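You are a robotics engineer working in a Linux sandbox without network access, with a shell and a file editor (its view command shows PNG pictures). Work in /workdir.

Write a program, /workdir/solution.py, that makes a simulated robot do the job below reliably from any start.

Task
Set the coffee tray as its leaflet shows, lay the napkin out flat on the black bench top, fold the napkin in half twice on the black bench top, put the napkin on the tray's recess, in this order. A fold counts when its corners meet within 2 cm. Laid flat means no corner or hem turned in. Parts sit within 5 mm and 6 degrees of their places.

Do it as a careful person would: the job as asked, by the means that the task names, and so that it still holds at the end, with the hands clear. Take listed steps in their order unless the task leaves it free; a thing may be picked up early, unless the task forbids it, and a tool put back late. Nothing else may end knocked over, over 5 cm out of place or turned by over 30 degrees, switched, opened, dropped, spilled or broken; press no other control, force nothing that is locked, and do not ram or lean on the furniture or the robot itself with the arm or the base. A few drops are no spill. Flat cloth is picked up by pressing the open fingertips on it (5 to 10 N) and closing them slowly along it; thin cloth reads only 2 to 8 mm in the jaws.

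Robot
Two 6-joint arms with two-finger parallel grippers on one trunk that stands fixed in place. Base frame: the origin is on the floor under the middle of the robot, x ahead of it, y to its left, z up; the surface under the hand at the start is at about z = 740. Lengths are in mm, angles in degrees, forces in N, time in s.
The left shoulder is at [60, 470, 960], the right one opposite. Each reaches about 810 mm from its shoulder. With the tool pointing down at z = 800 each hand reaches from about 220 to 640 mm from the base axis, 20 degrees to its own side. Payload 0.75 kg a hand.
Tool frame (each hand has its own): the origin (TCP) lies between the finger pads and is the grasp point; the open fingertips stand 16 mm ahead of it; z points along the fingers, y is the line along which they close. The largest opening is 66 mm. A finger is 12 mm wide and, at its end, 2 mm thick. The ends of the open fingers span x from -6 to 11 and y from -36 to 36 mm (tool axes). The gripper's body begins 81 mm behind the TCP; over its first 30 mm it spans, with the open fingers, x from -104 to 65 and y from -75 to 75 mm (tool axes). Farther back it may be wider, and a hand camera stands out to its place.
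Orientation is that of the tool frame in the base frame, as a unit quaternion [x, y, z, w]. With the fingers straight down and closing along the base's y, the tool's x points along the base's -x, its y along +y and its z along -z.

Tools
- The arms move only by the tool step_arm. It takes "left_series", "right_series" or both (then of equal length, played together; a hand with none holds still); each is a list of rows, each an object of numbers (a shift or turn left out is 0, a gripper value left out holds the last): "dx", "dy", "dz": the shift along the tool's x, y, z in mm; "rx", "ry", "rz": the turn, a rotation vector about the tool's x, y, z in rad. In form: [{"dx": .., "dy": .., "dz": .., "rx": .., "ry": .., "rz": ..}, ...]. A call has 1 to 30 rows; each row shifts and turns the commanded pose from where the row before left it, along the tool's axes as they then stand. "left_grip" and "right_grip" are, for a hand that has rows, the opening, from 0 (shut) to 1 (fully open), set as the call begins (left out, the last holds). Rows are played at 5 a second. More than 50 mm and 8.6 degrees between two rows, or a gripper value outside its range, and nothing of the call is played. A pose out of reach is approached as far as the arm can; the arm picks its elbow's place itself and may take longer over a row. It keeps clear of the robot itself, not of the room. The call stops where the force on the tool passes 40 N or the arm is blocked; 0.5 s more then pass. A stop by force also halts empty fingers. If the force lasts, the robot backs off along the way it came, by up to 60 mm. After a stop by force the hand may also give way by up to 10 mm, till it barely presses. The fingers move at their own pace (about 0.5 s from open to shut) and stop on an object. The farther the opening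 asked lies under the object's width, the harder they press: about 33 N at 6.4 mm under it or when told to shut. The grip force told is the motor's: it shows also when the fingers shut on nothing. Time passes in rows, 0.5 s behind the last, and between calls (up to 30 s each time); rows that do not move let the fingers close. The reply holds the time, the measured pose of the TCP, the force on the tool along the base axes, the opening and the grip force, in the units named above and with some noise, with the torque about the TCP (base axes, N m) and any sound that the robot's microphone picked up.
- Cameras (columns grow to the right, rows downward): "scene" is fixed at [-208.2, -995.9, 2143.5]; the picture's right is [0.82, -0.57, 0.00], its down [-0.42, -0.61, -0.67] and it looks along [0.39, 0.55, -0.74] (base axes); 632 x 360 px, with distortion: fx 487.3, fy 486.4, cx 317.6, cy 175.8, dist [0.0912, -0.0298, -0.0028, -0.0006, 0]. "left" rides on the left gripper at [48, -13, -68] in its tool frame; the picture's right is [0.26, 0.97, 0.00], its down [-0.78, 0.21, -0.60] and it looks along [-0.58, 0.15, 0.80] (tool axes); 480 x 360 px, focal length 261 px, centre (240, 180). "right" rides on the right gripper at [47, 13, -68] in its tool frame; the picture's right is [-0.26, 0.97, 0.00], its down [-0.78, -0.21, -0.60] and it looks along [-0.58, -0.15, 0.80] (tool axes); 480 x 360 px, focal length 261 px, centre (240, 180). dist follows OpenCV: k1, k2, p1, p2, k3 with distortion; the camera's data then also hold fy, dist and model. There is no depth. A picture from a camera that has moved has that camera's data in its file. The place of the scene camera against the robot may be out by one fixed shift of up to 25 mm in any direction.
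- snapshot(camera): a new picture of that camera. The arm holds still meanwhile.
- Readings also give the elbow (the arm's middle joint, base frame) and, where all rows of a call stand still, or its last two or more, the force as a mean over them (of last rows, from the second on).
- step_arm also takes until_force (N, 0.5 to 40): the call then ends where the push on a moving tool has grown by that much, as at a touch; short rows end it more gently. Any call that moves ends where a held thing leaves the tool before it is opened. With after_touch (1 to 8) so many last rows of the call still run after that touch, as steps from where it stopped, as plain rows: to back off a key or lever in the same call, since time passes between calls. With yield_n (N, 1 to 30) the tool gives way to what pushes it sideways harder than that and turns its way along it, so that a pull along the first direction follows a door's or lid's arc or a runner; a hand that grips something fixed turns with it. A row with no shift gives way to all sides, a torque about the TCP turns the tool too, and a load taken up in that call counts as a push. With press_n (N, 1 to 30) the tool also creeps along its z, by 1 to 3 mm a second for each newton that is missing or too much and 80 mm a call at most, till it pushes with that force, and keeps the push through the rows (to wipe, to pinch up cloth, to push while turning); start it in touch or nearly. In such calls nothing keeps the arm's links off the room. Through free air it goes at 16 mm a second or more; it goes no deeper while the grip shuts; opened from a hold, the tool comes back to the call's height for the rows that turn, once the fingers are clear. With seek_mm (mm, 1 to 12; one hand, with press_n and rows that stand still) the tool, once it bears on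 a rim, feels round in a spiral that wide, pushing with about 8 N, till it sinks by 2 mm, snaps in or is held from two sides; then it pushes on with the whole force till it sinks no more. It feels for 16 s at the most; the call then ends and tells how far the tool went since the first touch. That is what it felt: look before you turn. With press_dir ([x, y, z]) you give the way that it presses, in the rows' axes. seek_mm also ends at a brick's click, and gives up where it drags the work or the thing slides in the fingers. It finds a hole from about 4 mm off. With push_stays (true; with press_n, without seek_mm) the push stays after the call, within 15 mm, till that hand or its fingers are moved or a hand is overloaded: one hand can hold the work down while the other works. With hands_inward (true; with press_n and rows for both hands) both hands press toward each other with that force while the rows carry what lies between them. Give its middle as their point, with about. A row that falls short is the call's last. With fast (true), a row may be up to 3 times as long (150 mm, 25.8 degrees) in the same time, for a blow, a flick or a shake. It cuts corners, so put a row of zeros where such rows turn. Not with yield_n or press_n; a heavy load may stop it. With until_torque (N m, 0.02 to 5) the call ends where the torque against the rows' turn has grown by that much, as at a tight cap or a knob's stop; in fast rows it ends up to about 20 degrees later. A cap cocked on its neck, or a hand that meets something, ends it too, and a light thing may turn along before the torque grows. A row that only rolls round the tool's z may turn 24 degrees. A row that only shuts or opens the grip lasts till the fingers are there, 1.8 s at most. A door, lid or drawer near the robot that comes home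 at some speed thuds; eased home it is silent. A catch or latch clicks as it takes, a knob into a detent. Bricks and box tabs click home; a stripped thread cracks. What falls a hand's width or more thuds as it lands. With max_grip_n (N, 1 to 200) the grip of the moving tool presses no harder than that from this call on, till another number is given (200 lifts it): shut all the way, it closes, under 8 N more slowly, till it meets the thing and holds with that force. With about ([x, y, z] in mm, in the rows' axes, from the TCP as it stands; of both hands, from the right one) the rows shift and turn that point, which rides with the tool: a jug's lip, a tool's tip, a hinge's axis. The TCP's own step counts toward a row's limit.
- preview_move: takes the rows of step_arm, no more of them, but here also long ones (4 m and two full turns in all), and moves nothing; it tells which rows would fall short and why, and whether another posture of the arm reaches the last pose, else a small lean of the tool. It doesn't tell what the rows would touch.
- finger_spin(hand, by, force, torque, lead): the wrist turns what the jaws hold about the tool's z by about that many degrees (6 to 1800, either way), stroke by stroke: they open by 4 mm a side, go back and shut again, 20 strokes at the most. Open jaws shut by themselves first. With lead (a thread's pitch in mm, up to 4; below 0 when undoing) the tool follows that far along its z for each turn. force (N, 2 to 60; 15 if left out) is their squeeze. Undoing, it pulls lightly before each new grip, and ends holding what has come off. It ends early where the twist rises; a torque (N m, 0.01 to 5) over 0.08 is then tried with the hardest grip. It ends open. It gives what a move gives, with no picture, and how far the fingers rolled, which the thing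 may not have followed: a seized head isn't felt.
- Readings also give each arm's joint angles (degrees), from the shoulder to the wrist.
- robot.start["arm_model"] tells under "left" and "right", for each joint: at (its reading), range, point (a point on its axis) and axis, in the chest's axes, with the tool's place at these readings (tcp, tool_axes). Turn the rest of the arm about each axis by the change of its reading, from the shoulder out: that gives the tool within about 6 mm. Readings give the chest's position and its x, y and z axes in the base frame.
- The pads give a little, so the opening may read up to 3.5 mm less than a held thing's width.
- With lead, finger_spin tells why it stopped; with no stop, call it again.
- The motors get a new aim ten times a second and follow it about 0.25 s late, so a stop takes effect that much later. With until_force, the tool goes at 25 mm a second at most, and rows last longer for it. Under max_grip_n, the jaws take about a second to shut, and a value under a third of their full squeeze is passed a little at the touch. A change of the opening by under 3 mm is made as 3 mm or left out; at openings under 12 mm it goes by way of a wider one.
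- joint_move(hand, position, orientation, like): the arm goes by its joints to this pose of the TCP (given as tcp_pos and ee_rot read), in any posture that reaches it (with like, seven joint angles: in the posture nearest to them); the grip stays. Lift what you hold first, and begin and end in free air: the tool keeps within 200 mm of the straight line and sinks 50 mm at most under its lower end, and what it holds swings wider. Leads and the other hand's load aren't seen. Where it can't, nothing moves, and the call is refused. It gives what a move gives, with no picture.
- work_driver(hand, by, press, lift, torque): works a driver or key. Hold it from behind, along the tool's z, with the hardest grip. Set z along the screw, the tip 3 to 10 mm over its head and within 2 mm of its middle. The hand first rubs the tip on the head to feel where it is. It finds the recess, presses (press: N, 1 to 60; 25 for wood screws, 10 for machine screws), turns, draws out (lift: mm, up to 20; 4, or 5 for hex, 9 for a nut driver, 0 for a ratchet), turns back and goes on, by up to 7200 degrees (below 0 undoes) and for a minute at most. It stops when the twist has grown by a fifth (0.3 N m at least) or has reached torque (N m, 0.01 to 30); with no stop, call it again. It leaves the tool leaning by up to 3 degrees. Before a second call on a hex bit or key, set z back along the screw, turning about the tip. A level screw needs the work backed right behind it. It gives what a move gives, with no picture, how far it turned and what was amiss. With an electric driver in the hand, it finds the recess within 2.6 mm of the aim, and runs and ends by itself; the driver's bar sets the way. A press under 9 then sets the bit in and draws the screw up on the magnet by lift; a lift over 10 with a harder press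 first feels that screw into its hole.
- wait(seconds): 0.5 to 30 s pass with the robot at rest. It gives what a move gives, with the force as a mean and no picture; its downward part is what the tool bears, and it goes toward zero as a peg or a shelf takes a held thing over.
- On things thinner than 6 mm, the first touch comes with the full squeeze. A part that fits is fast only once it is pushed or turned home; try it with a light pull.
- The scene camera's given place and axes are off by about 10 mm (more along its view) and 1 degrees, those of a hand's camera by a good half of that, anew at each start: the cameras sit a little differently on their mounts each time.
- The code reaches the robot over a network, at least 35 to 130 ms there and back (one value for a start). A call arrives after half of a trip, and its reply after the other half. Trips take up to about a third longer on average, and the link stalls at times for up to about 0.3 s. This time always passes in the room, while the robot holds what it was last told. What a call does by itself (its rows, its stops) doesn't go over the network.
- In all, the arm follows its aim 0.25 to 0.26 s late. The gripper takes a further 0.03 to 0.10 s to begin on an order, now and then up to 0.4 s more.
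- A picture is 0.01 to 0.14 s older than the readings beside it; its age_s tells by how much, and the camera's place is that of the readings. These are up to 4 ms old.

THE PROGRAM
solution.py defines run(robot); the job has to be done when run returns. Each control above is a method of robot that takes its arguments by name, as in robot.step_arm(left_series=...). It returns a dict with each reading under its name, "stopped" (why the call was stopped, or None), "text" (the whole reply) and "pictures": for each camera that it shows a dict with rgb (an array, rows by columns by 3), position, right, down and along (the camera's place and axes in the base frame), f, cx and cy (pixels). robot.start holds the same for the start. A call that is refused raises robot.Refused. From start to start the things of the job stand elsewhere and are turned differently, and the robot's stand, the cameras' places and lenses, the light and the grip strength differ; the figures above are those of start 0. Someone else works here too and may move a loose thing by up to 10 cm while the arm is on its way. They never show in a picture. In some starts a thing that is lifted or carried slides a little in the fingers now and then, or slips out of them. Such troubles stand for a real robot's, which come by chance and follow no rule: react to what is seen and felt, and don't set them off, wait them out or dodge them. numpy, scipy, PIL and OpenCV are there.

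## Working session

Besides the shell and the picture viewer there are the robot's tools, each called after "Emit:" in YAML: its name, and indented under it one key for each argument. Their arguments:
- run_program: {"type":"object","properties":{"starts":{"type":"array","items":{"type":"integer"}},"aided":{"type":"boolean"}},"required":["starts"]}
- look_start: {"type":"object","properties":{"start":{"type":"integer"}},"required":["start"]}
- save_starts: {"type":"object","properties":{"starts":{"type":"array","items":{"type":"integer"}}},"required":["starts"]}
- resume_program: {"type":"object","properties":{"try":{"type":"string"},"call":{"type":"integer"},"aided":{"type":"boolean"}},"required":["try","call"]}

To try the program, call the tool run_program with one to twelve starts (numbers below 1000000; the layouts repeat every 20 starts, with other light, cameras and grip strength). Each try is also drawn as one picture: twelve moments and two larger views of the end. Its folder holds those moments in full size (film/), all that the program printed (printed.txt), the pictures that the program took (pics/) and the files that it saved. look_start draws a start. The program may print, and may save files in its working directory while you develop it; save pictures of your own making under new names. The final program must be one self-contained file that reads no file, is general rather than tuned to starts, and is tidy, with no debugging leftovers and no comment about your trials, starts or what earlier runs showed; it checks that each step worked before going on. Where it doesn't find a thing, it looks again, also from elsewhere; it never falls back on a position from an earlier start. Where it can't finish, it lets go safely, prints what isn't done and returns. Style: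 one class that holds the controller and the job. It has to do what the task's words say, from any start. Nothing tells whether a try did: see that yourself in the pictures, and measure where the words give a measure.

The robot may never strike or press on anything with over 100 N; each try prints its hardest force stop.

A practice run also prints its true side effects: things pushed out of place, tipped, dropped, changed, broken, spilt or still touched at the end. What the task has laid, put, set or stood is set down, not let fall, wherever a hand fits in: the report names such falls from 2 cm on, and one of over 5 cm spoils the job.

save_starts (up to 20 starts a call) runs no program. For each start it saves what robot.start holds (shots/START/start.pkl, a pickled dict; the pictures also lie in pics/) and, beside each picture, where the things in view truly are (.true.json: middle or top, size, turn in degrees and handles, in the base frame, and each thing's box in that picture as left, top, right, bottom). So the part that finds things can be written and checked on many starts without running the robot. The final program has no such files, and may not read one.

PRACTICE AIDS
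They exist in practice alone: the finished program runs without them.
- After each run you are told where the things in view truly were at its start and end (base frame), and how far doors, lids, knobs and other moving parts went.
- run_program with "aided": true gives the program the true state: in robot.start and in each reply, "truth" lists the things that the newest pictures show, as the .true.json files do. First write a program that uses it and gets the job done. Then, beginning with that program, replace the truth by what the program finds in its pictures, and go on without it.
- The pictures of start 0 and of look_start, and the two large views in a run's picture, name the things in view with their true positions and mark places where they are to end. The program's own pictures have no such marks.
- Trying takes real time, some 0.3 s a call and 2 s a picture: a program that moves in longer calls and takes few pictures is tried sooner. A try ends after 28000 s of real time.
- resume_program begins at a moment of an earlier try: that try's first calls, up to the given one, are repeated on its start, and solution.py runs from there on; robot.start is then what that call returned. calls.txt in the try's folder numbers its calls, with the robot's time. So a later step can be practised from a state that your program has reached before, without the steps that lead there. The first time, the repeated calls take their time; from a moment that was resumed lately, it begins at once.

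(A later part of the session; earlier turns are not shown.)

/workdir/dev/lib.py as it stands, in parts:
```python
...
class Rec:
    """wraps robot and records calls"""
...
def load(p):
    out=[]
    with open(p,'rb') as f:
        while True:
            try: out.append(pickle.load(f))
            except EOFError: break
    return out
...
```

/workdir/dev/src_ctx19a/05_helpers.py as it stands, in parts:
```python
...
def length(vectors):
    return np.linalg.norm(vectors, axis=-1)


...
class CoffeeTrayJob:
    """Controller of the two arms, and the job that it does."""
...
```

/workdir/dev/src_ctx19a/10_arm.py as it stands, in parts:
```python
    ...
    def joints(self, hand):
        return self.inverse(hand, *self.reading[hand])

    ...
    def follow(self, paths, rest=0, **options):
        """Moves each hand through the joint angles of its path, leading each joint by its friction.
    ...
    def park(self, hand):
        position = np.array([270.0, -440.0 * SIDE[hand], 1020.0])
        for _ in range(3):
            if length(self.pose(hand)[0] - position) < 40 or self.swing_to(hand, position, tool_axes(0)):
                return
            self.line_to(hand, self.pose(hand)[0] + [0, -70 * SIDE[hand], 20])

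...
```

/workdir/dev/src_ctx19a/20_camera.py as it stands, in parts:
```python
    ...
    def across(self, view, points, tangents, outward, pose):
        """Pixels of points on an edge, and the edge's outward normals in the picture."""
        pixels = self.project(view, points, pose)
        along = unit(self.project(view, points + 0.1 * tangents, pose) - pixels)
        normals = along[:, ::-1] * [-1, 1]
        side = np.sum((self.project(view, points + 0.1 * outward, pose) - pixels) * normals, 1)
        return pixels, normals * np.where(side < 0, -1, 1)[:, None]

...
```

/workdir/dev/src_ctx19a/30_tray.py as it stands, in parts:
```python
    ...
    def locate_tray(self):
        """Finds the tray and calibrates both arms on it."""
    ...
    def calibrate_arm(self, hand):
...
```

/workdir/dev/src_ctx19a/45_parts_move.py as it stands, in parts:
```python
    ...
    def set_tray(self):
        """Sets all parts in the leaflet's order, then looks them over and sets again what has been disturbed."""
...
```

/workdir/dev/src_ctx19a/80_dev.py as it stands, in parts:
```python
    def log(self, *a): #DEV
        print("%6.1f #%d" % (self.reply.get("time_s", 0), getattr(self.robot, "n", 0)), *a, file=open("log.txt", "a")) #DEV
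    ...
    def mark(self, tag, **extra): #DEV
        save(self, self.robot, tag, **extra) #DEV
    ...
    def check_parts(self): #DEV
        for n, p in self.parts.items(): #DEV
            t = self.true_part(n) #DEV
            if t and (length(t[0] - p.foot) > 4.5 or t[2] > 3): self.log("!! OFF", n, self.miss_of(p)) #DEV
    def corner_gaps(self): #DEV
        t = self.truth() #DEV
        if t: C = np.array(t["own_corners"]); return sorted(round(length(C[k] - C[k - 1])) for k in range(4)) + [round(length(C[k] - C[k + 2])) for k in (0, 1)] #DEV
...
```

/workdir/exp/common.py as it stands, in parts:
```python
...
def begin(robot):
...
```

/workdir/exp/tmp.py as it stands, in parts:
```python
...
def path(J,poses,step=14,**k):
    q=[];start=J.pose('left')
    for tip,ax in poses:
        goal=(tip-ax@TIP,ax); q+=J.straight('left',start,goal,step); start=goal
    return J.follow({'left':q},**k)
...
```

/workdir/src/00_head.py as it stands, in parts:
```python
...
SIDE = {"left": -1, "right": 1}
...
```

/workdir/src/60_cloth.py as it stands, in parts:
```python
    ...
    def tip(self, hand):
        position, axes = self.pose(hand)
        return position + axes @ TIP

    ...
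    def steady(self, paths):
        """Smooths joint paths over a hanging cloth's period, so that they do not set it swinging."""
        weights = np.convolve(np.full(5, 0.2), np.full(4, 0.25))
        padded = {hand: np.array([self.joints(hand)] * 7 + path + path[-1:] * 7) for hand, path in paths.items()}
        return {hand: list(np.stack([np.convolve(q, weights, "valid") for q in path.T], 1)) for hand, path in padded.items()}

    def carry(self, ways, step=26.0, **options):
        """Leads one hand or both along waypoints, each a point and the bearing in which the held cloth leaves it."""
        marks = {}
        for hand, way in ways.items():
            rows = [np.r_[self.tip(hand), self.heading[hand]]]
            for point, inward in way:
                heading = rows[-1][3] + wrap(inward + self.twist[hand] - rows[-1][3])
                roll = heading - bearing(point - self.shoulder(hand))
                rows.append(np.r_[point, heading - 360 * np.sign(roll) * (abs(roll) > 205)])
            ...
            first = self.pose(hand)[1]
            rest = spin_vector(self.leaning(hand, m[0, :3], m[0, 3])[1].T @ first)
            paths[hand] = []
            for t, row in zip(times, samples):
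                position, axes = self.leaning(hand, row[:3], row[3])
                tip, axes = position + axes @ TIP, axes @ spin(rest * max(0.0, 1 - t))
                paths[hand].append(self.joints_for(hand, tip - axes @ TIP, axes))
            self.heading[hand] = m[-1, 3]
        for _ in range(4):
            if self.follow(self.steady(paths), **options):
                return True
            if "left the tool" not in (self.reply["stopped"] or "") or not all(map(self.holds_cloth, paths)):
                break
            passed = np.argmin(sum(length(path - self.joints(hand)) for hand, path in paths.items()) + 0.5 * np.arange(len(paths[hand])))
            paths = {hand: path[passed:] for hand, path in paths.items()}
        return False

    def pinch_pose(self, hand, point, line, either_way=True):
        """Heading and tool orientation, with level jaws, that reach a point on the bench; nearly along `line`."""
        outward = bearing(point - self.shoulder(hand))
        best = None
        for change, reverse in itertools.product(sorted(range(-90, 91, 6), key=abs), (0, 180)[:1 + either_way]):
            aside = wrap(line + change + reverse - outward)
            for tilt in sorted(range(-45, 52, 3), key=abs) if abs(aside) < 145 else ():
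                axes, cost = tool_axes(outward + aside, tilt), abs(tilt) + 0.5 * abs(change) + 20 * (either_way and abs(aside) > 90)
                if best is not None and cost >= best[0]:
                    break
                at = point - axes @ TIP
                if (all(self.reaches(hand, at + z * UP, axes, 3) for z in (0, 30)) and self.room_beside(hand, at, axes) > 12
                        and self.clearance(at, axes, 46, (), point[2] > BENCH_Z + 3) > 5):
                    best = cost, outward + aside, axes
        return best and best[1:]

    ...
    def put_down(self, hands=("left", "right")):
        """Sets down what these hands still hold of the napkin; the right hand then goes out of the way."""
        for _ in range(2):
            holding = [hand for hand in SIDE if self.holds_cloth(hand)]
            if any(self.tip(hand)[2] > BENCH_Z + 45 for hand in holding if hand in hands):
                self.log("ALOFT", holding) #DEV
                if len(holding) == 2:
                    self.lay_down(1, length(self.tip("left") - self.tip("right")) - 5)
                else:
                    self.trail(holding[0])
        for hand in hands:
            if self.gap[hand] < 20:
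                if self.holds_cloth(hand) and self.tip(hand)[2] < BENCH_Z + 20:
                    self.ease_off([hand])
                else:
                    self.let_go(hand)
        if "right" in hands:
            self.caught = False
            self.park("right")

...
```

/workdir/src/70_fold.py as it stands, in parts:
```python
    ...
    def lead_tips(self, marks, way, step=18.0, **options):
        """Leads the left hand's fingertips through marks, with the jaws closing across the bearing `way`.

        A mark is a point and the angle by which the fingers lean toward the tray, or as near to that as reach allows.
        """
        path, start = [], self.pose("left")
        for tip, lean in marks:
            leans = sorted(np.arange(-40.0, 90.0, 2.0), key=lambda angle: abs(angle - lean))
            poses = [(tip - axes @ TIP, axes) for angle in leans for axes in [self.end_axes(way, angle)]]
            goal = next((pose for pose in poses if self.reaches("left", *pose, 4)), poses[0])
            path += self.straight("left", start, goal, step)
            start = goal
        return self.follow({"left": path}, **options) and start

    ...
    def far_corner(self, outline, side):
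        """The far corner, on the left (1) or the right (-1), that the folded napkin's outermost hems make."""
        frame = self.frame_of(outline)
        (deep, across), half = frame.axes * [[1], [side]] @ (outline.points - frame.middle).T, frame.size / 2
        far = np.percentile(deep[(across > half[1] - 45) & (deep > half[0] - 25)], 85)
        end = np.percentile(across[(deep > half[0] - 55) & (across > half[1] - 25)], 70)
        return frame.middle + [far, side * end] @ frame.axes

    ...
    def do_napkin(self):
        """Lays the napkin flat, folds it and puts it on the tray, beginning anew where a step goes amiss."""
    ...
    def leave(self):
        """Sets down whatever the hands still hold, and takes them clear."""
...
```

```bash
cd /workdir; cat src/45_parts_move.py src/40_room.py
```

```text
    # ---------------------------------------------------------------- planning the parts' moves

    @staticmethod
    def grip_pose(name, foot, heading, tilt):
        """Tool pose that holds a part."""
        _, height, depth = PARTS[name].grip
        axes = tool_axes(heading, tilt)
        height += 5 * abs(axes[2, 0]) + depth * abs(axes[2, 2])
        return foot + height * UP - axes @ (TIP - depth * UP), axes

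    @staticmethod
    def open_gap(name, play=14.0):
        return min(OPENING, PARTS[name].grip[0] + play)

    def hold_costs(self, hand, part, gap, turned=0.0):
        """How awkward it is to hold a part at each heading (plus `turned`) and tilt; infinite where it cannot be."""
        spec, costs = PARTS[part.name], np.full((len(HEADINGS), len(TILTS)), np.inf)
        if length((part.foot - self.shoulder(hand))[:2]) > 780:
            return costs
        for (i, heading), (k, tilt) in itertools.product(enumerate(HEADINGS + turned), enumerate(TILTS)):
            position, axes = self.grip_pose(part.name, part.foot, heading, tilt)
            if spec.lug and part.yaw is not None and abs(wrap(heading - part.yaw, 180)) > 42:
                continue
            if self.reaches(hand, position, axes, 4) and self.reaches(hand, position + 70 * UP, axes, 3):
                room = self.clearance(position, axes, gap, (part.name, spec.on), part.foot[2] > BENCH_Z + 3)
                q = self.joints_for(hand, position, axes)
                if room > 3:
                    costs[i, k] = (0.25 * abs(tilt) + 0.4 * max(0, tilt - 20) + 0.03 * abs(q[5]) + 0.05 * abs(q[3])
                                   + 0.5 * max(0, 45 - q[2]) + 60 / room)
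        return costs

    def route(self, hand, part, goal, heading, turned, tilt):
        """Tool poses that take a part upright to over its goal, as low over the bench as can be; or None."""
        hull = self.part_hull(part) - part.foot
        hull, shift = np.vstack([hull, hull * [0.5, 0.5, 1]]), goal.foot - part.foot
        shares = np.linspace(0, 1, int(max(length(shift) / 14, abs(turned) / 6)) + 2)
        steps = np.abs(np.arange(len(shares)) - np.arange(len(shares))[:, None])
        best, lowest = None, np.inf
        for bow in (0, 25, -25, 50, -50, 80, -80):
            feet = part.foot + np.outer(shares, shift) + np.outer(np.sin(np.pi * shares), bow * unit(np.cross(shift, UP)))
            feet[:, 2] = np.r_[part.foot[2] + 9, np.full(len(shares) - 2, BENCH_Z + 9), goal.foot[2] + 22]
            for foot, share in zip(feet, shares):
                room = 0.0
                while room < 7.9 and foot[2] < BENCH_Z + 120 and feet[:, 2].mean() + 0.06 * abs(bow) < lowest:
                    pose = self.grip_pose(part.name, foot, heading + share * turned, tilt)
                    room = min(self.clearance(*pose, PARTS[part.name].grip[0], (part.name,)),
                               self.room_around(foot + hull @ turn("z", share * turned).T, (part.name,)))
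                    foot[2] += max(8 - room, 3) * (room < 7.9)
                if room < 7.9:
                    break
            else:
                feet[:, 2] = (feet[:, 2] - 14 * np.maximum(steps - 1, 0)).max(1)
                poses = [self.grip_pose(part.name, foot, heading + share * turned, tilt) for foot, share in zip(feet, shares)]
                smooth = np.abs(np.diff([self.joints_for(hand, *pose) for pose in poses], axis=0)).max() < 30
                height = feet[:, 2].mean() + 0.06 * abs(bow)
                if height < lowest and smooth and all(self.reaches(hand, *pose, 2) for pose in poses):
                    best, lowest = poses, height
                elif not smooth:
                    break
        return best

    def plan_move(self, part, goal):
        """The best hand, hold and route to move a part to a goal, or None; the goal's yaw may be open."""
        spec, pitch, options = PARTS[part.name], HEADINGS[1] - HEADINGS[0], []
        fixed = goal.yaw is not None and part.yaw is not None
        wanted, period = (wrap(goal.yaw - part.yaw, spec.period), spec.period) if fixed else (0.0, pitch)
        for hand in SIDE:
            taking = self.hold_costs(hand, part, self.open_gap(part.name))
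            if np.isfinite(taking).any():
                leaving = self.hold_costs(hand, goal, self.open_gap(part.name, 10), wanted)
                for turned in wanted + period * np.arange(-(270 // period) - 1, 270 // period + 2):
                    costs = taking + np.roll(leaving, -round((turned - wanted) / pitch), 0) + 0.02 * abs(turned)
                    options += [(costs[i, k], hand, HEADINGS[i], turned, TILTS[k]) for i, k in np.argwhere(np.isfinite(costs))]
        for cost, hand, heading, turned, tilt in sorted(options)[:40]:
            poses = self.route(hand, part, goal, heading, turned, tilt)
            if poses:
                return Record(part=part, goal=goal, hand=hand, heading=heading, turned=turned, tilt=tilt, poses=poses, cost=cost)
        return None

    def place_of(self, name):
        """A part as it is to stand on the tray."""
        spec = PARTS[name]
        return self.upright(name, self.on_tray([*SEATS[spec.on or name][:2], spec.foot]),
                            None if spec.yaw is None else spec.yaw + self.estimate[TRAY_POSE][2])

    def plan_relay(self, part):
        """A move of a part into the recess, from where it can reach its own place; or None."""
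        place = self.place_of(part.name)
        for u, v in ((-100, 0), (-100, -55), (-100, 55), (-30, -50), (-30, 50)):
            foot = self.on_tray([u, v, RECESS_Z])
            if all(length(other.foot - foot) > 70 for other in self.parts.values()):
                for yaw in (place.yaw, None) if PARTS[part.name].lug else (None,):
                    plan = self.plan_move(part, self.upright(part.name, foot, yaw))
                    if plan:
                        plan.goal.yaw = None if part.yaw is None else part.yaw + plan.turned
                        onward = self.plan_move(plan.goal, place)
                        if onward:
                            plan.cost = max(plan.cost, onward.cost) + 15
                            return plan
        return None

    def next_move(self, name):
        """The move that brings a part on: to its place, into the recess, or a neighbour out of its way."""
        part, place = self.parts[name], self.place_of(name)
        plans = [self.plan_move(part, place)]
        if plans[0] is None or plans[0].cost > 45:
            plans.append(self.plan_relay(part))
        if any(plans):
            return min(filter(None, plans), key=lambda plan: plan.cost)
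        loose = [other for other in self.parts.values() if other is not part and other.name not in self.done]
        loose = [other for other in loose if length(other.foot - part.foot) < 160]
        known, blocks = self.parts, {}
        for other in loose:
            self.parts = {key: value for key, value in known.items() if value is not other}
            blocks[other.name] = any(np.isfinite(self.hold_costs(hand, part, self.open_gap(name))).any() for hand in SIDE)
        self.parts = known
        loose.sort(key=lambda other: (not blocks[other.name], length(other.foot - part.foot)))
        return next(filter(None, map(self.plan_relay, loose)), None)

    # ---------------------------------------------------------------- moving the parts

    def holds_part(self, hand, name):
        return abs(self.gap[hand] + 1 - PARTS[name].grip[0]) < 4.5

    def pick(self, plan):
        """Looks at a part once more from just over it, and grips it; tells how it sits in the tool, or None."""
        hand, part, spec = plan.hand, plan.part, PARTS[plan.part.name]
        position, axes = self.grip_pose(part.name, part.foot, plan.heading, plan.tilt)
        above, gap = (spec.height - spec.grip[1] + 20) * UP, self.open_gap(part.name)
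        self.use(hand)
        self.swing_to(hand, position + above + 35 * UP, axes, gap=OPENING)
        self.line_to(hand, position + above, axes, rest=3)
        seen = self.measure(part, [self.snap(hand)], 7.0)
        self.check_parts() #DEV
        if seen is None or (spec.lug and None not in (seen.yaw, part.yaw) and abs(wrap(seen.yaw - part.yaw)) > 25):
            self.line_to(hand, position + above + 40 * UP, axes)
            return None
        if seen.yaw is None or (part.yaw is not None and abs(wrap(seen.yaw - part.yaw, spec.period)) > 12):
            seen.yaw = part.yaw
        self.parts[part.name] = seen
        position, axes = self.grip_pose(part.name, seen.foot, plan.heading, plan.tilt)
        self.line_to(hand, position + above - 12 * UP, axes, gap=gap, rest=3)
        self.settle(hand, position + above - 12 * UP, axes, TIP, within=(1.5, 4, 1.5), tries=3)
        if self.line_to(hand, position + UP, axes, step=6, rest=3):
            self.settle(hand, position, axes, TIP, within=(1.5, 1.2, 1.5), tries=3)
            self.log("at", self.tip(hand) - position - axes @ TIP, len(self.trace)); self.trace = []; grasp = self.pose(hand) #DEV
            self.set_gap(hand, 0, max_grip_n=GRIP)
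            self.set_gap(hand, 0)
            self.log("gripped", self.gap[hand], self.reply[hand + "_gripper_force"], self.pose(hand)[0] - grasp[0]) #DEV
            if self.holds_part(hand, part.name):
                position, axes = self.pose(hand)
                return Record(name=part.name, foot=(seen.foot - position) @ axes * [1, 0, 1],
                              axes=axes.T @ turn("z", seen.yaw or 0.0), turned=seen.yaw is not None)
        self.release(hand, gap)
        return None

    def release(self, hand, gap):
        """Opens the fingers and lifts them straight off."""
        self.set_gap(hand, gap)
        position, axes = self.pose(hand)
        self.line_to(hand, position + 60 * UP, axes, step=15, rest=3)

    def held_part(self, hold, view):
        """The part in the fingers as a picture shows it; the hold is corrected if it has slid."""
        position, axes = view.tool
        now = axes @ hold.axes
        guess = Record(name=hold.name, foot=position + axes @ hold.foot, lean=np.degrees([-now[1, 2], now[0, 2]]),
                       yaw=bearing(now[:, 0]) if hold.turned else None)
        doubt = [3, 0.5, 1, 0.1, 0.1] if PARTS[hold.name].bulge else [3, 0.5, 3, 0.7, 4]
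        part = self.fit_rim(guess, [view], doubt, 4.0, bearing(axes[:, 1]) - 90)
        self.log("in hand", hold.name, "%.2f/%d" % (part.share, part.shown), (part.foot - guess.foot) @ axes, part.lean - guess.lean, "true", self.miss_of(guess)) #DEV
        slid = max(length(part.foot - guess.foot) / 3.2, length(part.lean - guess.lean) / 5.5)
        if part.share < 0.55 or slid < 1 + 0.1 * PARTS[hold.name].skirt:
            return guess
        hold.foot = (part.foot - position) @ axes
        hold.axes = axes.T @ spin([*part.lean, 0.0]) @ turn("z", bearing(now[:, 0]))
        return part

    def set_down(self, hand, hold, goal):
        """Lowers a held part onto its goal, and feels for the seat if it stays on the edge."""
        yaw = bearing(self.pose(hand)[1] @ hold.axes[:, 0])
        if goal.yaw is not None and hold.turned:
            yaw += wrap(goal.yaw - yaw, PARTS[hold.name].period)
        axes = turn("z", yaw) @ hold.axes.T
        position = goal.foot - axes @ hold.foot

        def left():
            now, now_axes = self.pose(hand)
            return now + now_axes @ hold.foot - goal.foot

        self.line_to(hand, position + 12 * UP, axes, step=8, rest=3)
        self.settle(hand, position + 11 * UP, axes, hold.foot, within=(0.8, 2.5, 1.2))
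        self.log("over", left(), len(self.trace)); self.trace = [] #DEV
        self.line_to(hand, position - 1.5 * UP, axes, step=2.5, rest=4)
        self.log("down", left(), self.reply[hand + "_ft_force"]) #DEV
        if left()[2] > 3:
            self.settle(hand, position - UP, axes, hold.foot, within=(1.0, 3.5, 3), tries=2)
            self.log("again", left(), self.reply[hand + "_ft_force"]) #DEV
        if left()[2] > 3.5:
            self.note(self.robot.step_arm(**{hand + "_series": [{}] * 3}, press_n=6, seek_mm=4, press_dir=(-axes[2]).tolist()))
            self.command[hand] = self.reading[hand]
            self.adrift.add(hand)
            self.log("seek", left(), self.reply[hand + "_ft_force"], self.reply["stopped"], [v for k, v in self.reply.items() if "since" in k]) #DEV

    def move_part(self, plan):
        """Carries out a planned move; tells whether the part was let go at its goal."""
        hand, name, goal = plan.hand, plan.part.name, plan.goal
        self.log("MOVE", name, hand, plan.heading, plan.tilt, round(plan.turned), "lift", round(max(p[0][2] for p in plan.poses) - self.grip_pose(name, plan.part.foot, 0, plan.tilt)[0][2]), "cost", round(plan.cost), goal.foot.round()) #DEV
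        hold = self.pick(plan)
        if hold is None:
            return False
        del self.parts[name]
        path = self.straight(hand, self.pose(hand), plan.poses[0], 12) + [self.joints_for(hand, *pose) for pose in plan.poses[1:]]
        self.follow({hand: path}, rest=3)
        if not self.holds_part(hand, name):
            self.log("LOST", self.gap, self.reply["stopped"]) #DEV
            self.release(hand, self.gap[hand])
            return False
        view, tray = self.snap(hand), self.estimate[TRAY_POSE]
        self.parts[name] = self.held_part(hold, view)
        self.calibrate(view, drift=0.5)
        self.log("tray", getattr(view, "fit", None), self.estimate[TRAY_POSE] - tray) #DEV
        goal.foot = self.on_tray(self.to_tray(goal.foot, tray))
        self.set_down(hand, hold, goal)
        held = self.holds_part(hand, name)
        self.release(hand, self.open_gap(name, 10))
        self.parts[name] = goal
        return held

    def sits_right(self, name, views, leeway=1.0):
        """Whether the pictures show a part on its place; its entry is brought up to date."""
        place, spec = self.place_of(name), PARTS[name]
        part = self.measure(place, views, 12.0)
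        if part is None:
            return False
        self.parts[name] = part
        free = self.fit_rim(part, views, [3, 3, 3, 0.1, 0.1] if spec.bulge else [3, 3, 3, 8, 8])
        turned = 0.0 if part.yaw is None else wrap(part.yaw - place.yaw, spec.period)
        self.log("CHECK", name, (part.foot - place.foot)[:2], "free", free.foot - place.foot, free.lean, "%.2f" % free.share, round(turned, 1), "true", self.miss_of(place)) #DEV
        return max(length(part.foot - place.foot) / 3.8, length(free.lean) / (5 + 0.3 * spec.skirt),
                   abs(turned) / (4.5 if spec.lug else 7.0)) < leeway

    def look_at_tray(self, hand, target, distance, asides=(-30, 30)):
        """Pictures, from different sides, of a place on the tray."""
        self.use(hand)
        outward = bearing(target - self.shoulder(hand))
        views = [self.look_down(hand, target, distance, outward + aside) for aside in asides]
        for view in views:
            self.calibrate(view, 2.0 if view is views[0] else 0.1)
        return views

    def inspect(self, name, hand, leeway):
        """Whether a part is on its place, by two looks if need be; its entry is dropped if neither shows it."""
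        supposed = self.parts[name] = self.place_of(name)
        target, other = supposed.foot + 20 * UP, OTHER[hand]
        looks = [(hand, (-30, 30)), (other if length(target - self.shoulder(other)) < 790 else hand, (-60, 0, 60))]
        if any(self.sits_right(name, self.look_at_tray(eye, target, 215, asides), leeway) for eye, asides in looks):
            return True
        if self.parts[name] is supposed:
            del self.parts[name]
        return False

    def set_part(self, name):
        """Brings one part to its place, whatever comes between."""
        for attempt in range(9):
            plan = self.next_move(name) if name in self.parts else None
            if plan is None or not self.move_part(plan):
                self.survey_parts(15.0 * (attempt % 3 - 1))
            elif plan.part.name == name and length(plan.goal.foot - self.place_of(name).foot) < 10:
                if self.inspect(name, plan.hand, 1 + 0.05 * attempt):
                    self.done.append(name)
                    return
        raise self.Trouble("the %s could not be set" % name)

    def set_tray(self):
        """Sets all parts in the leaflet's order, then looks them over and sets again what has been disturbed."""
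        self.survey_parts()
        for name in PARTS:
            self.set_part(name)
            self.mark(name) #DEV
        carriers = [spec.on for spec in PARTS.values()]
        views = self.look_at_tray("right", self.on_tray([95.0, 0.0, RIM_Z + 20]), 270)
        for name in PARTS:
            if name not in carriers and not self.sits_right(name, views):
                self.done.remove(name)
                if self.inspect(name, "right", 1.25):
                    self.done.append(name)
                else:
                    self.set_part(name)
            self.parts[name] = self.place_of(name)

    # ---------------------------------------------------------------- keeping clear

    @staticmethod
    def skin(corners, pitch):
        """Points on the faces of a six-sided piece, given by its corners in the order of `box_corners`."""
        cube = corners.reshape(2, 2, 2, 3)
        counts = [int(length(np.diff(cube, axis=k)).max() / pitch) + 2 for k in range(3)]
        shares = np.stack(np.meshgrid(*[np.linspace(0, 1, n) for n in counts], indexing="ij"), -1).reshape(-1, 3)
        shares = shares[np.any((shares == 0) | (shares == 1), 1)]
        a, b, c = (np.stack([1 - share, share], 1) for share in shares.T)
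        return np.einsum("ni,nj,nk,ijkl->nl", a, b, c, cube)

    def gripper_skin(self, gap):
        """Points on the gripper's surface in the tool frame: those of the fingers, and those of the body."""
        key = round(gap)
        if key not in self.skins:
            self.skins[key] = (np.vstack([self.skin(piece, 7.0) for piece in self.finger_pieces(key)]),
                               np.vstack([self.skin(box_corners(*box), 14.0) for box in BODY_BOXES]))
        return self.skins[key]

    def room_around(self, points, spared=(), tray=True):
        """Least distance of these points from the fixtures, the tray and all parts but the spared ones."""
        if not self.estimate[TRAY_POSE].any():
            return np.inf
        u, v, z = self.to_tray(points, self.bench).T
        room = min((WALL_U - u).min(), np.maximum(v - CLUTTER_V, z - CLUTTER_Z).min(),
                   *(np.maximum(0.89 * (foot - u) + 0.45 * (z - BENCH_Z), side * (end - v)).min() for foot, end, side in LEAFLETS))
        if tray:
            local = self.to_tray(points)
            rim = np.where(local[:, 0] > PLATE_U + 3, PLATE_Z, RIM_Z)
            room = min(room, np.maximum((np.abs(local[:, :2]) - TRAY_HALF).max(1), z - rim).min())
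        for name, part in self.parts.items():
            if name not in spared:
                room = min(room, self.distance_to(self.posts(part), points))
        return room

    def clearance(self, position, axes, gap, spared=(), over_tray=False):
        """Room around the gripper; its fingers may come near the spared parts, the bench and, if so told, the tray."""
        fingers, body = (position + points @ axes.T for points in self.gripper_skin(gap))
        return min(self.room_around(fingers, spared, not over_tray), self.room_around(body), body[:, 2].min() - BENCH_Z)

    def room_beside(self, hand, position, axes):
        """Distance of a gripper at this pose from the other gripper, its wrist included."""
        other = OTHER[hand]
        there, there_axes = self.pose(other)
        if length(position - 120 * axes[:, 2] - there + 120 * there_axes[:, 2]) > 380:
            return np.inf
        points = (position + np.vstack(self.gripper_skin(OPENING)) @ axes.T - there) @ there_axes
        boxes = [(piece.min(0), piece.max(0)) for piece in self.finger_pieces(self.gap[other])] + list(BODY_BOXES)
        return min(length(np.maximum(np.maximum(low - points, points - high), 0)).min() for low, high in boxes)

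    @staticmethod
    def posts(part):
        """Upright cylinders that hold a part, each as x, y, radius and top."""
        spec = PARTS[part.name]
        posts = [[*part.foot[:2], spec.radius, part.foot[2] + spec.height]]
        if spec.lug and part.yaw is None:
            posts[0][2] = sum(spec.lug)
        elif spec.lug:
            posts.append([*(part.foot + spec.lug[0] * direction(part.yaw))[:2], spec.lug[1], posts[0][3]])
        return np.array(posts)

    @staticmethod
    def distance_to(posts, points):
        return min(np.maximum(np.hypot(points[:, 0] - x, points[:, 1] - y) - radius, points[:, 2] - top).min()
                   for x, y, radius, top in posts)

    def part_hull(self, part):
        """Points around a part."""
        ring = direction(np.arange(0, 360, 30))
        return np.vstack([[x, y, z] + 1.04 * radius * ring for x, y, radius, top in self.posts(part)
                          for z in (part.foot[2], top)])
```

```bash
cd /workdir; python3 - <<'E'
import re
p='src/60_cloth.py'; s=open(p).read()
old=s[s.index("        for _ in range(4):\n            if self.follow(self.steady(paths)"):s.index("    def pinch_pose")]
s=s.replace(old,"        return self.convey(paths, self.steady, **options)\n\n")
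s=s.replace('''    def carry(self, ways''','''    def convey(self, paths, shape=dict, **options):
        """Follows joint paths, and goes on after a stop which only told that the cloth has crept in the fingers."""
        for _ in range(4):
            if self.follow(shape(paths), **options):
                return True
            if "left the tool" not in (self.reply["stopped"] or "") or not all(map(self.holds_cloth, paths)):
                break
            away = sum(length(path - self.joints(hand)) for hand, path in paths.items())
            passed = np.argmin(away + 0.5 * np.arange(len(away)))
            paths = {hand: path[passed:] for hand, path in paths.items()}
        return False

    def carry(self, ways''')
open(p,'w').write(s)
p='src/70_fold.py'; s=open(p).read()
s=s.replace('return self.follow({"left": path}, **options) and start','return self.convey({"left": path}, **options) and start')
open(p,'w').write(s)
E
cat > exp/m1.py <<'E'
exec(open('/workdir/exp/common.py').read())
class Budget(Exception): pass
LIMIT=[540]
_lift=CoffeeTrayJob.lift_napkin
def lift(J,o,*a):
    J.check_parts()
    if J.robot.n>LIMIT[0]: raise Budget()
    return _lift(J,o,*a)
CoffeeTrayJob.lift_napkin=lift
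def run(robot):
    import traceback,os,json
    key='%.0f %.0f %.0f'%tuple(np.round(robot.start['pictures']['scene']['position']))
    if os.environ.get('DRY') or key in json.load(open('/workdir/dev/cal.json')):
        J,x=begin(robot); J.log('TY',x.ty); LIMIT[0]=430
    else:
        J=CoffeeTrayJob(Rec(robot)); LIMIT[0]=570
    J.next_corner=None
    if os.environ.get('DRY')and os.environ.get('AIR'):
        CoffeeTrayJob.smooth_out=lambda J,o,b:(o,False); low=CoffeeTrayJob.lowest_corner
        CoffeeTrayJob.lowest_corner=lambda J:(low(J),J.tip('left')+[20,10,-350])[1]
    elif os.environ.get('DRY'):
        _ft=CoffeeTrayJob.folded_to
        CoffeeTrayJob.folded_to=lambda J,o,s,*a:(_ft(J,o,s),True)[1]; CoffeeTrayJob.smooth_out=lambda J,o,b:(o,True)
    try:
        if not J.done:
            J.locate_tray()
            for h in SIDE: J.calibrate_arm(h); J.park(h)
            J.mark('cal'); J.set_tray(); J.mark('set'); J.log('SET')
        J.do_napkin(); J.log('RESULT done',J.corner_gaps())
    except Budget: J.log('RESULT budget')
    except Exception: J.log('RESULT',traceback.format_exc()[-900:])
    J.leave(); J.log('END')
E
grep -n next_corner src/*.py; cat dev/dry.py | head -80; dev/go.sh exp/m1.py 30
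```

```text
src/65_spread.py:47:        chosen = outline.middle if self.next_corner is None else self.frame_of(outline).tips[self.next_corner]
src/65_spread.py:53:        self.next_corner = None
src/65_spread.py:237:                self.next_corner = (corners.argmax() + 2) % 4
src/70_fold.py:199:        outline, self.next_corner = self.folded_outline(self.on_bench(105, 170), NAPKIN), 2
src/70_fold.py:204:        self.next_corner = 1
src/70_fold.py:253:                quarters, self.next_corner = 0, 2
"""dry.py RUN CALL : runs solution.py against a crude stand-in (ideal arms, napkin drawn as a still quad) to catch coding errors"""
import sys,os,runpy,numpy as np,cv2,time; sys.path.insert(0,'/workdir/dev')
from lib import load,Rot
import job
L=load(f'/workdir/runs/{sys.argv[1]}/log.pkl'); N=int(sys.argv[2])
calls=[r for n,k,r in L if n!='note']; first=int(sys.argv[3]) if len(sys.argv)>3 else 0
calls=calls[:N-first+1]
class Dry:
    class Refused(Exception): pass
    def __init__(s):
        s.state=dict(next(r for r in calls[::-1] if 'left_tcp_pos' in r)); s.state.pop('pictures',None); s.start={**calls[0],**s.state}
        s.truth=next((r['truth'] for r in calls[::-1] if any(t['name']=='napkin' for t in r.get('truth') or [])),[])
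        s.mount=job.CoffeeTrayJob(type('F',(),{'start':load('/workdir/runs/035_start2/log.pkl')[0][2]})).mount; s.n=0; s.rows=0
    def rep(s,**k): s.n+=1; return {**s.state,'stopped':None,'truth':s.truth,**k}
    def pose(s,h): return np.array(s.state[h+'_tcp_pos'],float),Rot.from_quat(s.state[h+'_ee_rot']).as_matrix()
    def step_arm(s,**kw):
        for h in ('left','right'):
            p,R=s.pose(h)
            for r in kw.get(h+'_series',[]):
                d=np.array([r.get(k,0) for k in('dx','dy','dz')]); w=[r.get(k,0) for k in('rx','ry','rz')]
                assert np.linalg.norm(d)<50.01*(3 if kw.get('fast') else 1) and np.isfinite(d).all(); p=p+R@d; R=R@Rot.from_rotvec(w).as_matrix(); s.rows+=1
            s.state[h+'_tcp_pos']=p; s.state[h+'_ee_rot']=Rot.from_matrix(R).as_quat(); s.state[h+'_ft_force']=[0,0,float(np.clip(748-(p+16*R[:,2])[2],0,20))*3]; s.state.pop(h+'_mean force',None)
            if h+'_grip' in kw: s.state[h+'_finger_gap']=max(2,66*kw[h+'_grip'])
        return s.rep()
    def joint_move(s,hand,position,orientation,like=None): s.state[hand+'_tcp_pos']=position; s.state[hand+'_ee_rot']=orientation; return s.rep()
    def wait(s,**k): return s.rep()
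    def snapshot(s,camera):
        h='left' if camera=='scene' else camera
        p,R=s.pose(h); e=p+R@s.mount[h][0]; A=R@s.mount[h][1]; im=np.full((360,480,3),70,np.uint8)
        for t in s.truth:
            if t['name']=='napkin':
                c=np.array(t['own_corners'],float); c=c.mean(0)+1.05*(c-c.mean(0)) if t['lies_open']>0.6 else np.array(t['centre'])+np.array([[-74,-74,0],[74,-74,0],[74,74,0],[-74,74,0]])*[1,2 if t['lies_open']>.35 else 1,1]; c[:,2]=741; l=(c-e)@A; l[:,2]=np.maximum(l[:,2],5); cv2.fillPoly(im,[(l[:,:2]/l[:,2:]*261+[240,180]).astype(np.int32)],(220,110,50))
        s.n+=1; return dict(stopped=None,truth=s.truth,pictures={camera:dict(rgb=im,position=e,right=A[:,0],down=A[:,1],along=A[:,2],f=261,cx=240,cy=180)})
os.makedirs('/tmp/dry',exist_ok=True); os.chdir('/tmp/dry'); os.system('rm -f /tmp/dry/*'); r=Dry(); t=time.time()
runpy.run_path('/workdir/solution.py')['run'](r); print('dry ok: calls',r.n,'rows',r.rows,'cpu',round(time.time()-t))
dry ok: calls 650 rows 3929 cpu 9
```

```bash
cd /workdir; sed -i 's/        self.caught = False\n\n    # ----/X/' src/00_head.py; python3 - <<'E'
p='/workdir/src/00_head.py'; s=open(p).read()
s=s.replace("        self.caught = False\n","        self.caught, self.next_corner = False, None\n")
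open(p,'w').write(s)
E
tail -60 /tmp/dry/log.txt | cut -c1-170; grep -c . /tmp/dry/log.txt; python3 dev/build.py exp/m1.py; AIR=1 DRY="048_start7 flat" timeout 500 python3 dev/dry.py 048_start7 158; tail -12 /tmp/dry/log.txt | cut -c1-200; cat dev/cal.json | head -30
```

```text
 325.6 #487 tips [42. 58. 15.] [ 36. 293.  11.] 2 2
 325.6 #492 CHECKPOINT f1_492 call 492
 325.6 #496 TRUTH folded [[300, 9, 12], [319, 300, 1], [24, 314, 4], [14, 28, 6]] 0.96 753.0
 325.6 #496 SHAPE [312. 300.] [11. 20.  7. 11.] fill 0.933 turn -5 true [286, 287, 292, 295, 411, 409]
 325.6 #496 END 180 317 [312. 300.] -5.2
 325.6 #502 steer left 0 0 [-4.3  5.5 -1.7] [0, 0, 15.22835803351279]
 325.6 #508 TRUTH folded [[300, 9, 12], [319, 300, 1], [24, 314, 4], [14, 28, 6]] 0.96 753.0
 325.6 #508 END 176 318 [295. 290.] -3.7
 325.6 #514 steer left 0 0 [-4.5  5.2 -1. ] [0, 0, 13.133341390659325]
 325.6 #520 TRUTH folded [[300, 9, 12], [319, 300, 1], [24, 314, 4], [14, 28, 6]] 0.96 753.0
 325.6 #524 TRUTH folded [[300, 9, 12], [319, 300, 1], [24, 314, 4], [14, 28, 6]] 0.96 753.0
 325.6 #524 END 187 316 [312. 295.] -3.6
 325.6 #530 steer left 0 0 [-5.5  6.2 -4.2] [0, 0, 22.84553014753294]
 325.6 #536 TRUTH folded [[300, 9, 12], [319, 300, 1], [24, 314, 4], [14, 28, 6]] 0.96 753.0
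 325.6 #540 TRUTH folded [[300, 9, 12], [319, 300, 1], [24, 314, 4], [14, 28, 6]] 0.96 753.0
 325.6 #540 END 188 316 [313. 294.] -3.4
 325.6 #546 steer left 0 0 [-5.7  6.4 -4. ] [0, 0, 22.476056349533565]
 325.6 #552 TRUTH folded [[300, 9, 12], [319, 300, 1], [24, 314, 4], [14, 28, 6]] 0.96 753.0
 325.6 #556 TRUTH folded [[300, 9, 12], [319, 300, 1], [24, 314, 4], [14, 28, 6]] 0.96 753.0
 325.6 #560 TRUTH survey 0.98 [[300, 9, 12], [319, 300, 1], [24, 314, 4], [14, 28, 6]] 0.96 753.0
 325.6 #560 CHECKPOINT c560 call 560
 325.6 #560 CHECKPOINT flat560 call 560
 325.6 #561 MIDLINE [[175.0, 58.0], [193.0, 291.0]]
 325.6 #561 CHECKPOINT mid561 call 561
 325.6 #570 press right 47.0 [  1.19   1.39 -11.86] [0, 0, 54.29136505333645] 86 86 3
 325.6 #576 press left 47.0 [-2.58  3.66  3.39] [0, 0, 10.0627287654861] 86 86 0
 325.6 #577 soft ('left', 2) ('right', 2)
 325.6 #578 firm ('left', 2) ('right', 2)
 325.6 #578 TRUTH held [[300, 9, 12], [319, 300, 1], [24, 314, 4], [14, 28, 6]] 0.96 753.0
 325.6 #579 TRUTH hang [[300, 9, 12], [319, 300, 1], [24, 314, 4], [14, 28, 6]] 0.96 753.0
 325.6 #579 tips [306.  56. 158.] [301. 286. 165.] 2 2
 325.6 #580 TRUTH down [[300, 9, 12], [319, 300, 1], [24, 314, 4], [14, 28, 6]] 0.96 753.0
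 325.6 #580 tips [41. 57. 14.] [ 36. 293.  11.] 2 2
 325.6 #585 CHECKPOINT f1_585 call 585
 325.6 #589 TRUTH folded [[300, 9, 12], [319, 300, 1], [24, 314, 4], [14, 28, 6]] 0.96 753.0
 325.6 #589 SHAPE [312. 300.] [11. 20.  7. 11.] fill 0.933 turn -5 true [286, 287, 292, 295, 411, 409]
 325.6 #589 END 180 317 [312. 300.] -5.2
 325.6 #595 steer left 0 0 [-4.2  5.5 -1.7] [0, 0, 15.252130586530143]
 325.6 #601 TRUTH folded [[300, 9, 12], [319, 300, 1], [24, 314, 4], [14, 28, 6]] 0.96 753.0
 325.6 #601 END 176 319 [295. 290.] -3.7
 325.6 #607 steer left 0 0 [-4.5  5.2 -1. ] [0, 0, 13.14203153945914]
 325.6 #613 TRUTH folded [[300, 9, 12], [319, 300, 1], [24, 314, 4], [14, 28, 6]] 0.96 753.0
 325.6 #617 TRUTH folded [[300, 9, 12], [319, 300, 1], [24, 314, 4], [14, 28, 6]] 0.96 753.0
 325.6 #617 END 187 315 [312. 295.] -3.5
 325.6 #623 steer left 0 0 [-5.5  6.2 -4.2] [0, 0, 22.883324465056262]
 325.6 #629 TRUTH folded [[300, 9, 12], [319, 300, 1], [24, 314, 4], [14, 28, 6]] 0.96 753.0
 325.6 #633 TRUTH folded [[300, 9, 12], [319, 300, 1], [24, 314, 4], [14, 28, 6]] 0.96 753.0
 325.6 #633 END 188 316 [313. 294.] -3.5
 325.6 #639 steer left 0 0 [-5.7  6.3 -4. ] [0, 0, 22.459198031311416]
 325.6 #645 TRUTH folded [[300, 9, 12], [319, 300, 1], [24, 314, 4], [14, 28, 6]] 0.96 753.0
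 325.6 #649 TRUTH folded [[300, 9, 12], [319, 300, 1], [24, 314, 4], [14, 28, 6]] 0.96 753.0
 325.6 #649 RESULT Traceback (most recent call last):
  File "/workdir/solution.py", line 2306, in run
    J.do_napkin(); J.log('RESULT done',J.corner_gaps())
    ~~~~~~~~~~~^^
  File "/workdir/solution.py", line 2194, in do_napkin
    raise self.Trouble("the napkin's folds did not come out")
<run_path>.CoffeeTrayJob.Trouble: the napkin's folds did not come out

 325.6 #650 END
233
dry ok: calls 482 rows 4035 cpu 6
 325.6 #461 pull 287 0.0 0.0 2 2
 325.6 #462 pull 300 0.0 0.0 2 2
 325.6 #463 pull 314 0.0 0.0 2 2
 325.6 #464 pull 328 0.0 0.0 2 2
 325.6 #465 pull 342 0.0 0.0 2 2
 325.6 #465 TRUTH taut [[225, -87, -315], [244, 203, -326], [-50, 217, -323], [-60, -68, -321]] 0.96 753.0
 325.6 #465 LAY toward 338 2 2
 325.6 #467 TRUTH laid [[300, 9, 12], [319, 300, 1], [24, 314, 4], [14, 28, 6]] 0.96 753.0
 325.6 #481 TRUTH survey 0.98 [[300, 9, 12], [319, 300, 1], [24, 314, 4], [14, 28, 6]] 0.96 753.0
 325.6 #481 CHECKPOINT c481 call 481
 325.6 #481 RESULT budget
 325.6 #482 END
{"-208 -996 2144": "088_start0", "147 675 1596": "088_start1", "-292 -1099 2074": "088_start10", "-35 631 2000": "088_start11", "-39 -729 1910": "088_start12", "223 813 1582": "088_start13", "126 -745 1501": "088_start2", "-96 571 1925": "088_start3", "-412 1038 2107": "088_start33", "-139 1159 2097": "088_start4", "-394 805 2132": "088_start5", "-321 708 2242": "088_start7", "170 684 1597": "089_start6", "31 1116 1582": "089_start9"}
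```

```bash
cd /workdir; python3 - <<'E'
p='/workdir/src/70_fold.py'; s=open(p).read()
s=s.replace("np.percentile(deep[(across > half[1] - 45) & (deep > half[0] - 25)], 85)","np.percentile(np.append(deep[(across > half[1] - 45) & (deep > half[0] - 25)], half[0] - 25), 85)")
s=s.replace("np.percentile(across[(deep > half[0] - 55) & (across > half[1] - 25)], 70)","np.percentile(np.append(across[(deep > half[0] - 55) & (across > half[1] - 25)], half[1] - 25), 70)")
open(p,'w').write(s)
E
python3 dev/build.py exp/m1.py; LATE=1 DRY="048_start7 flat" timeout 500 python3 dev/dry.py 048_start7 158;  tail -4 /tmp/dry/log.txt | cut -c1-200; cp -r src dev/src_ctx20a
```

```text
dry ok: calls 4640 rows 28463 cpu 96
    raise self.Trouble("the napkin's folds did not come out")
<run_path>.CoffeeTrayJob.Trouble: the napkin's folds did not come out

 325.6 #4640 END
```

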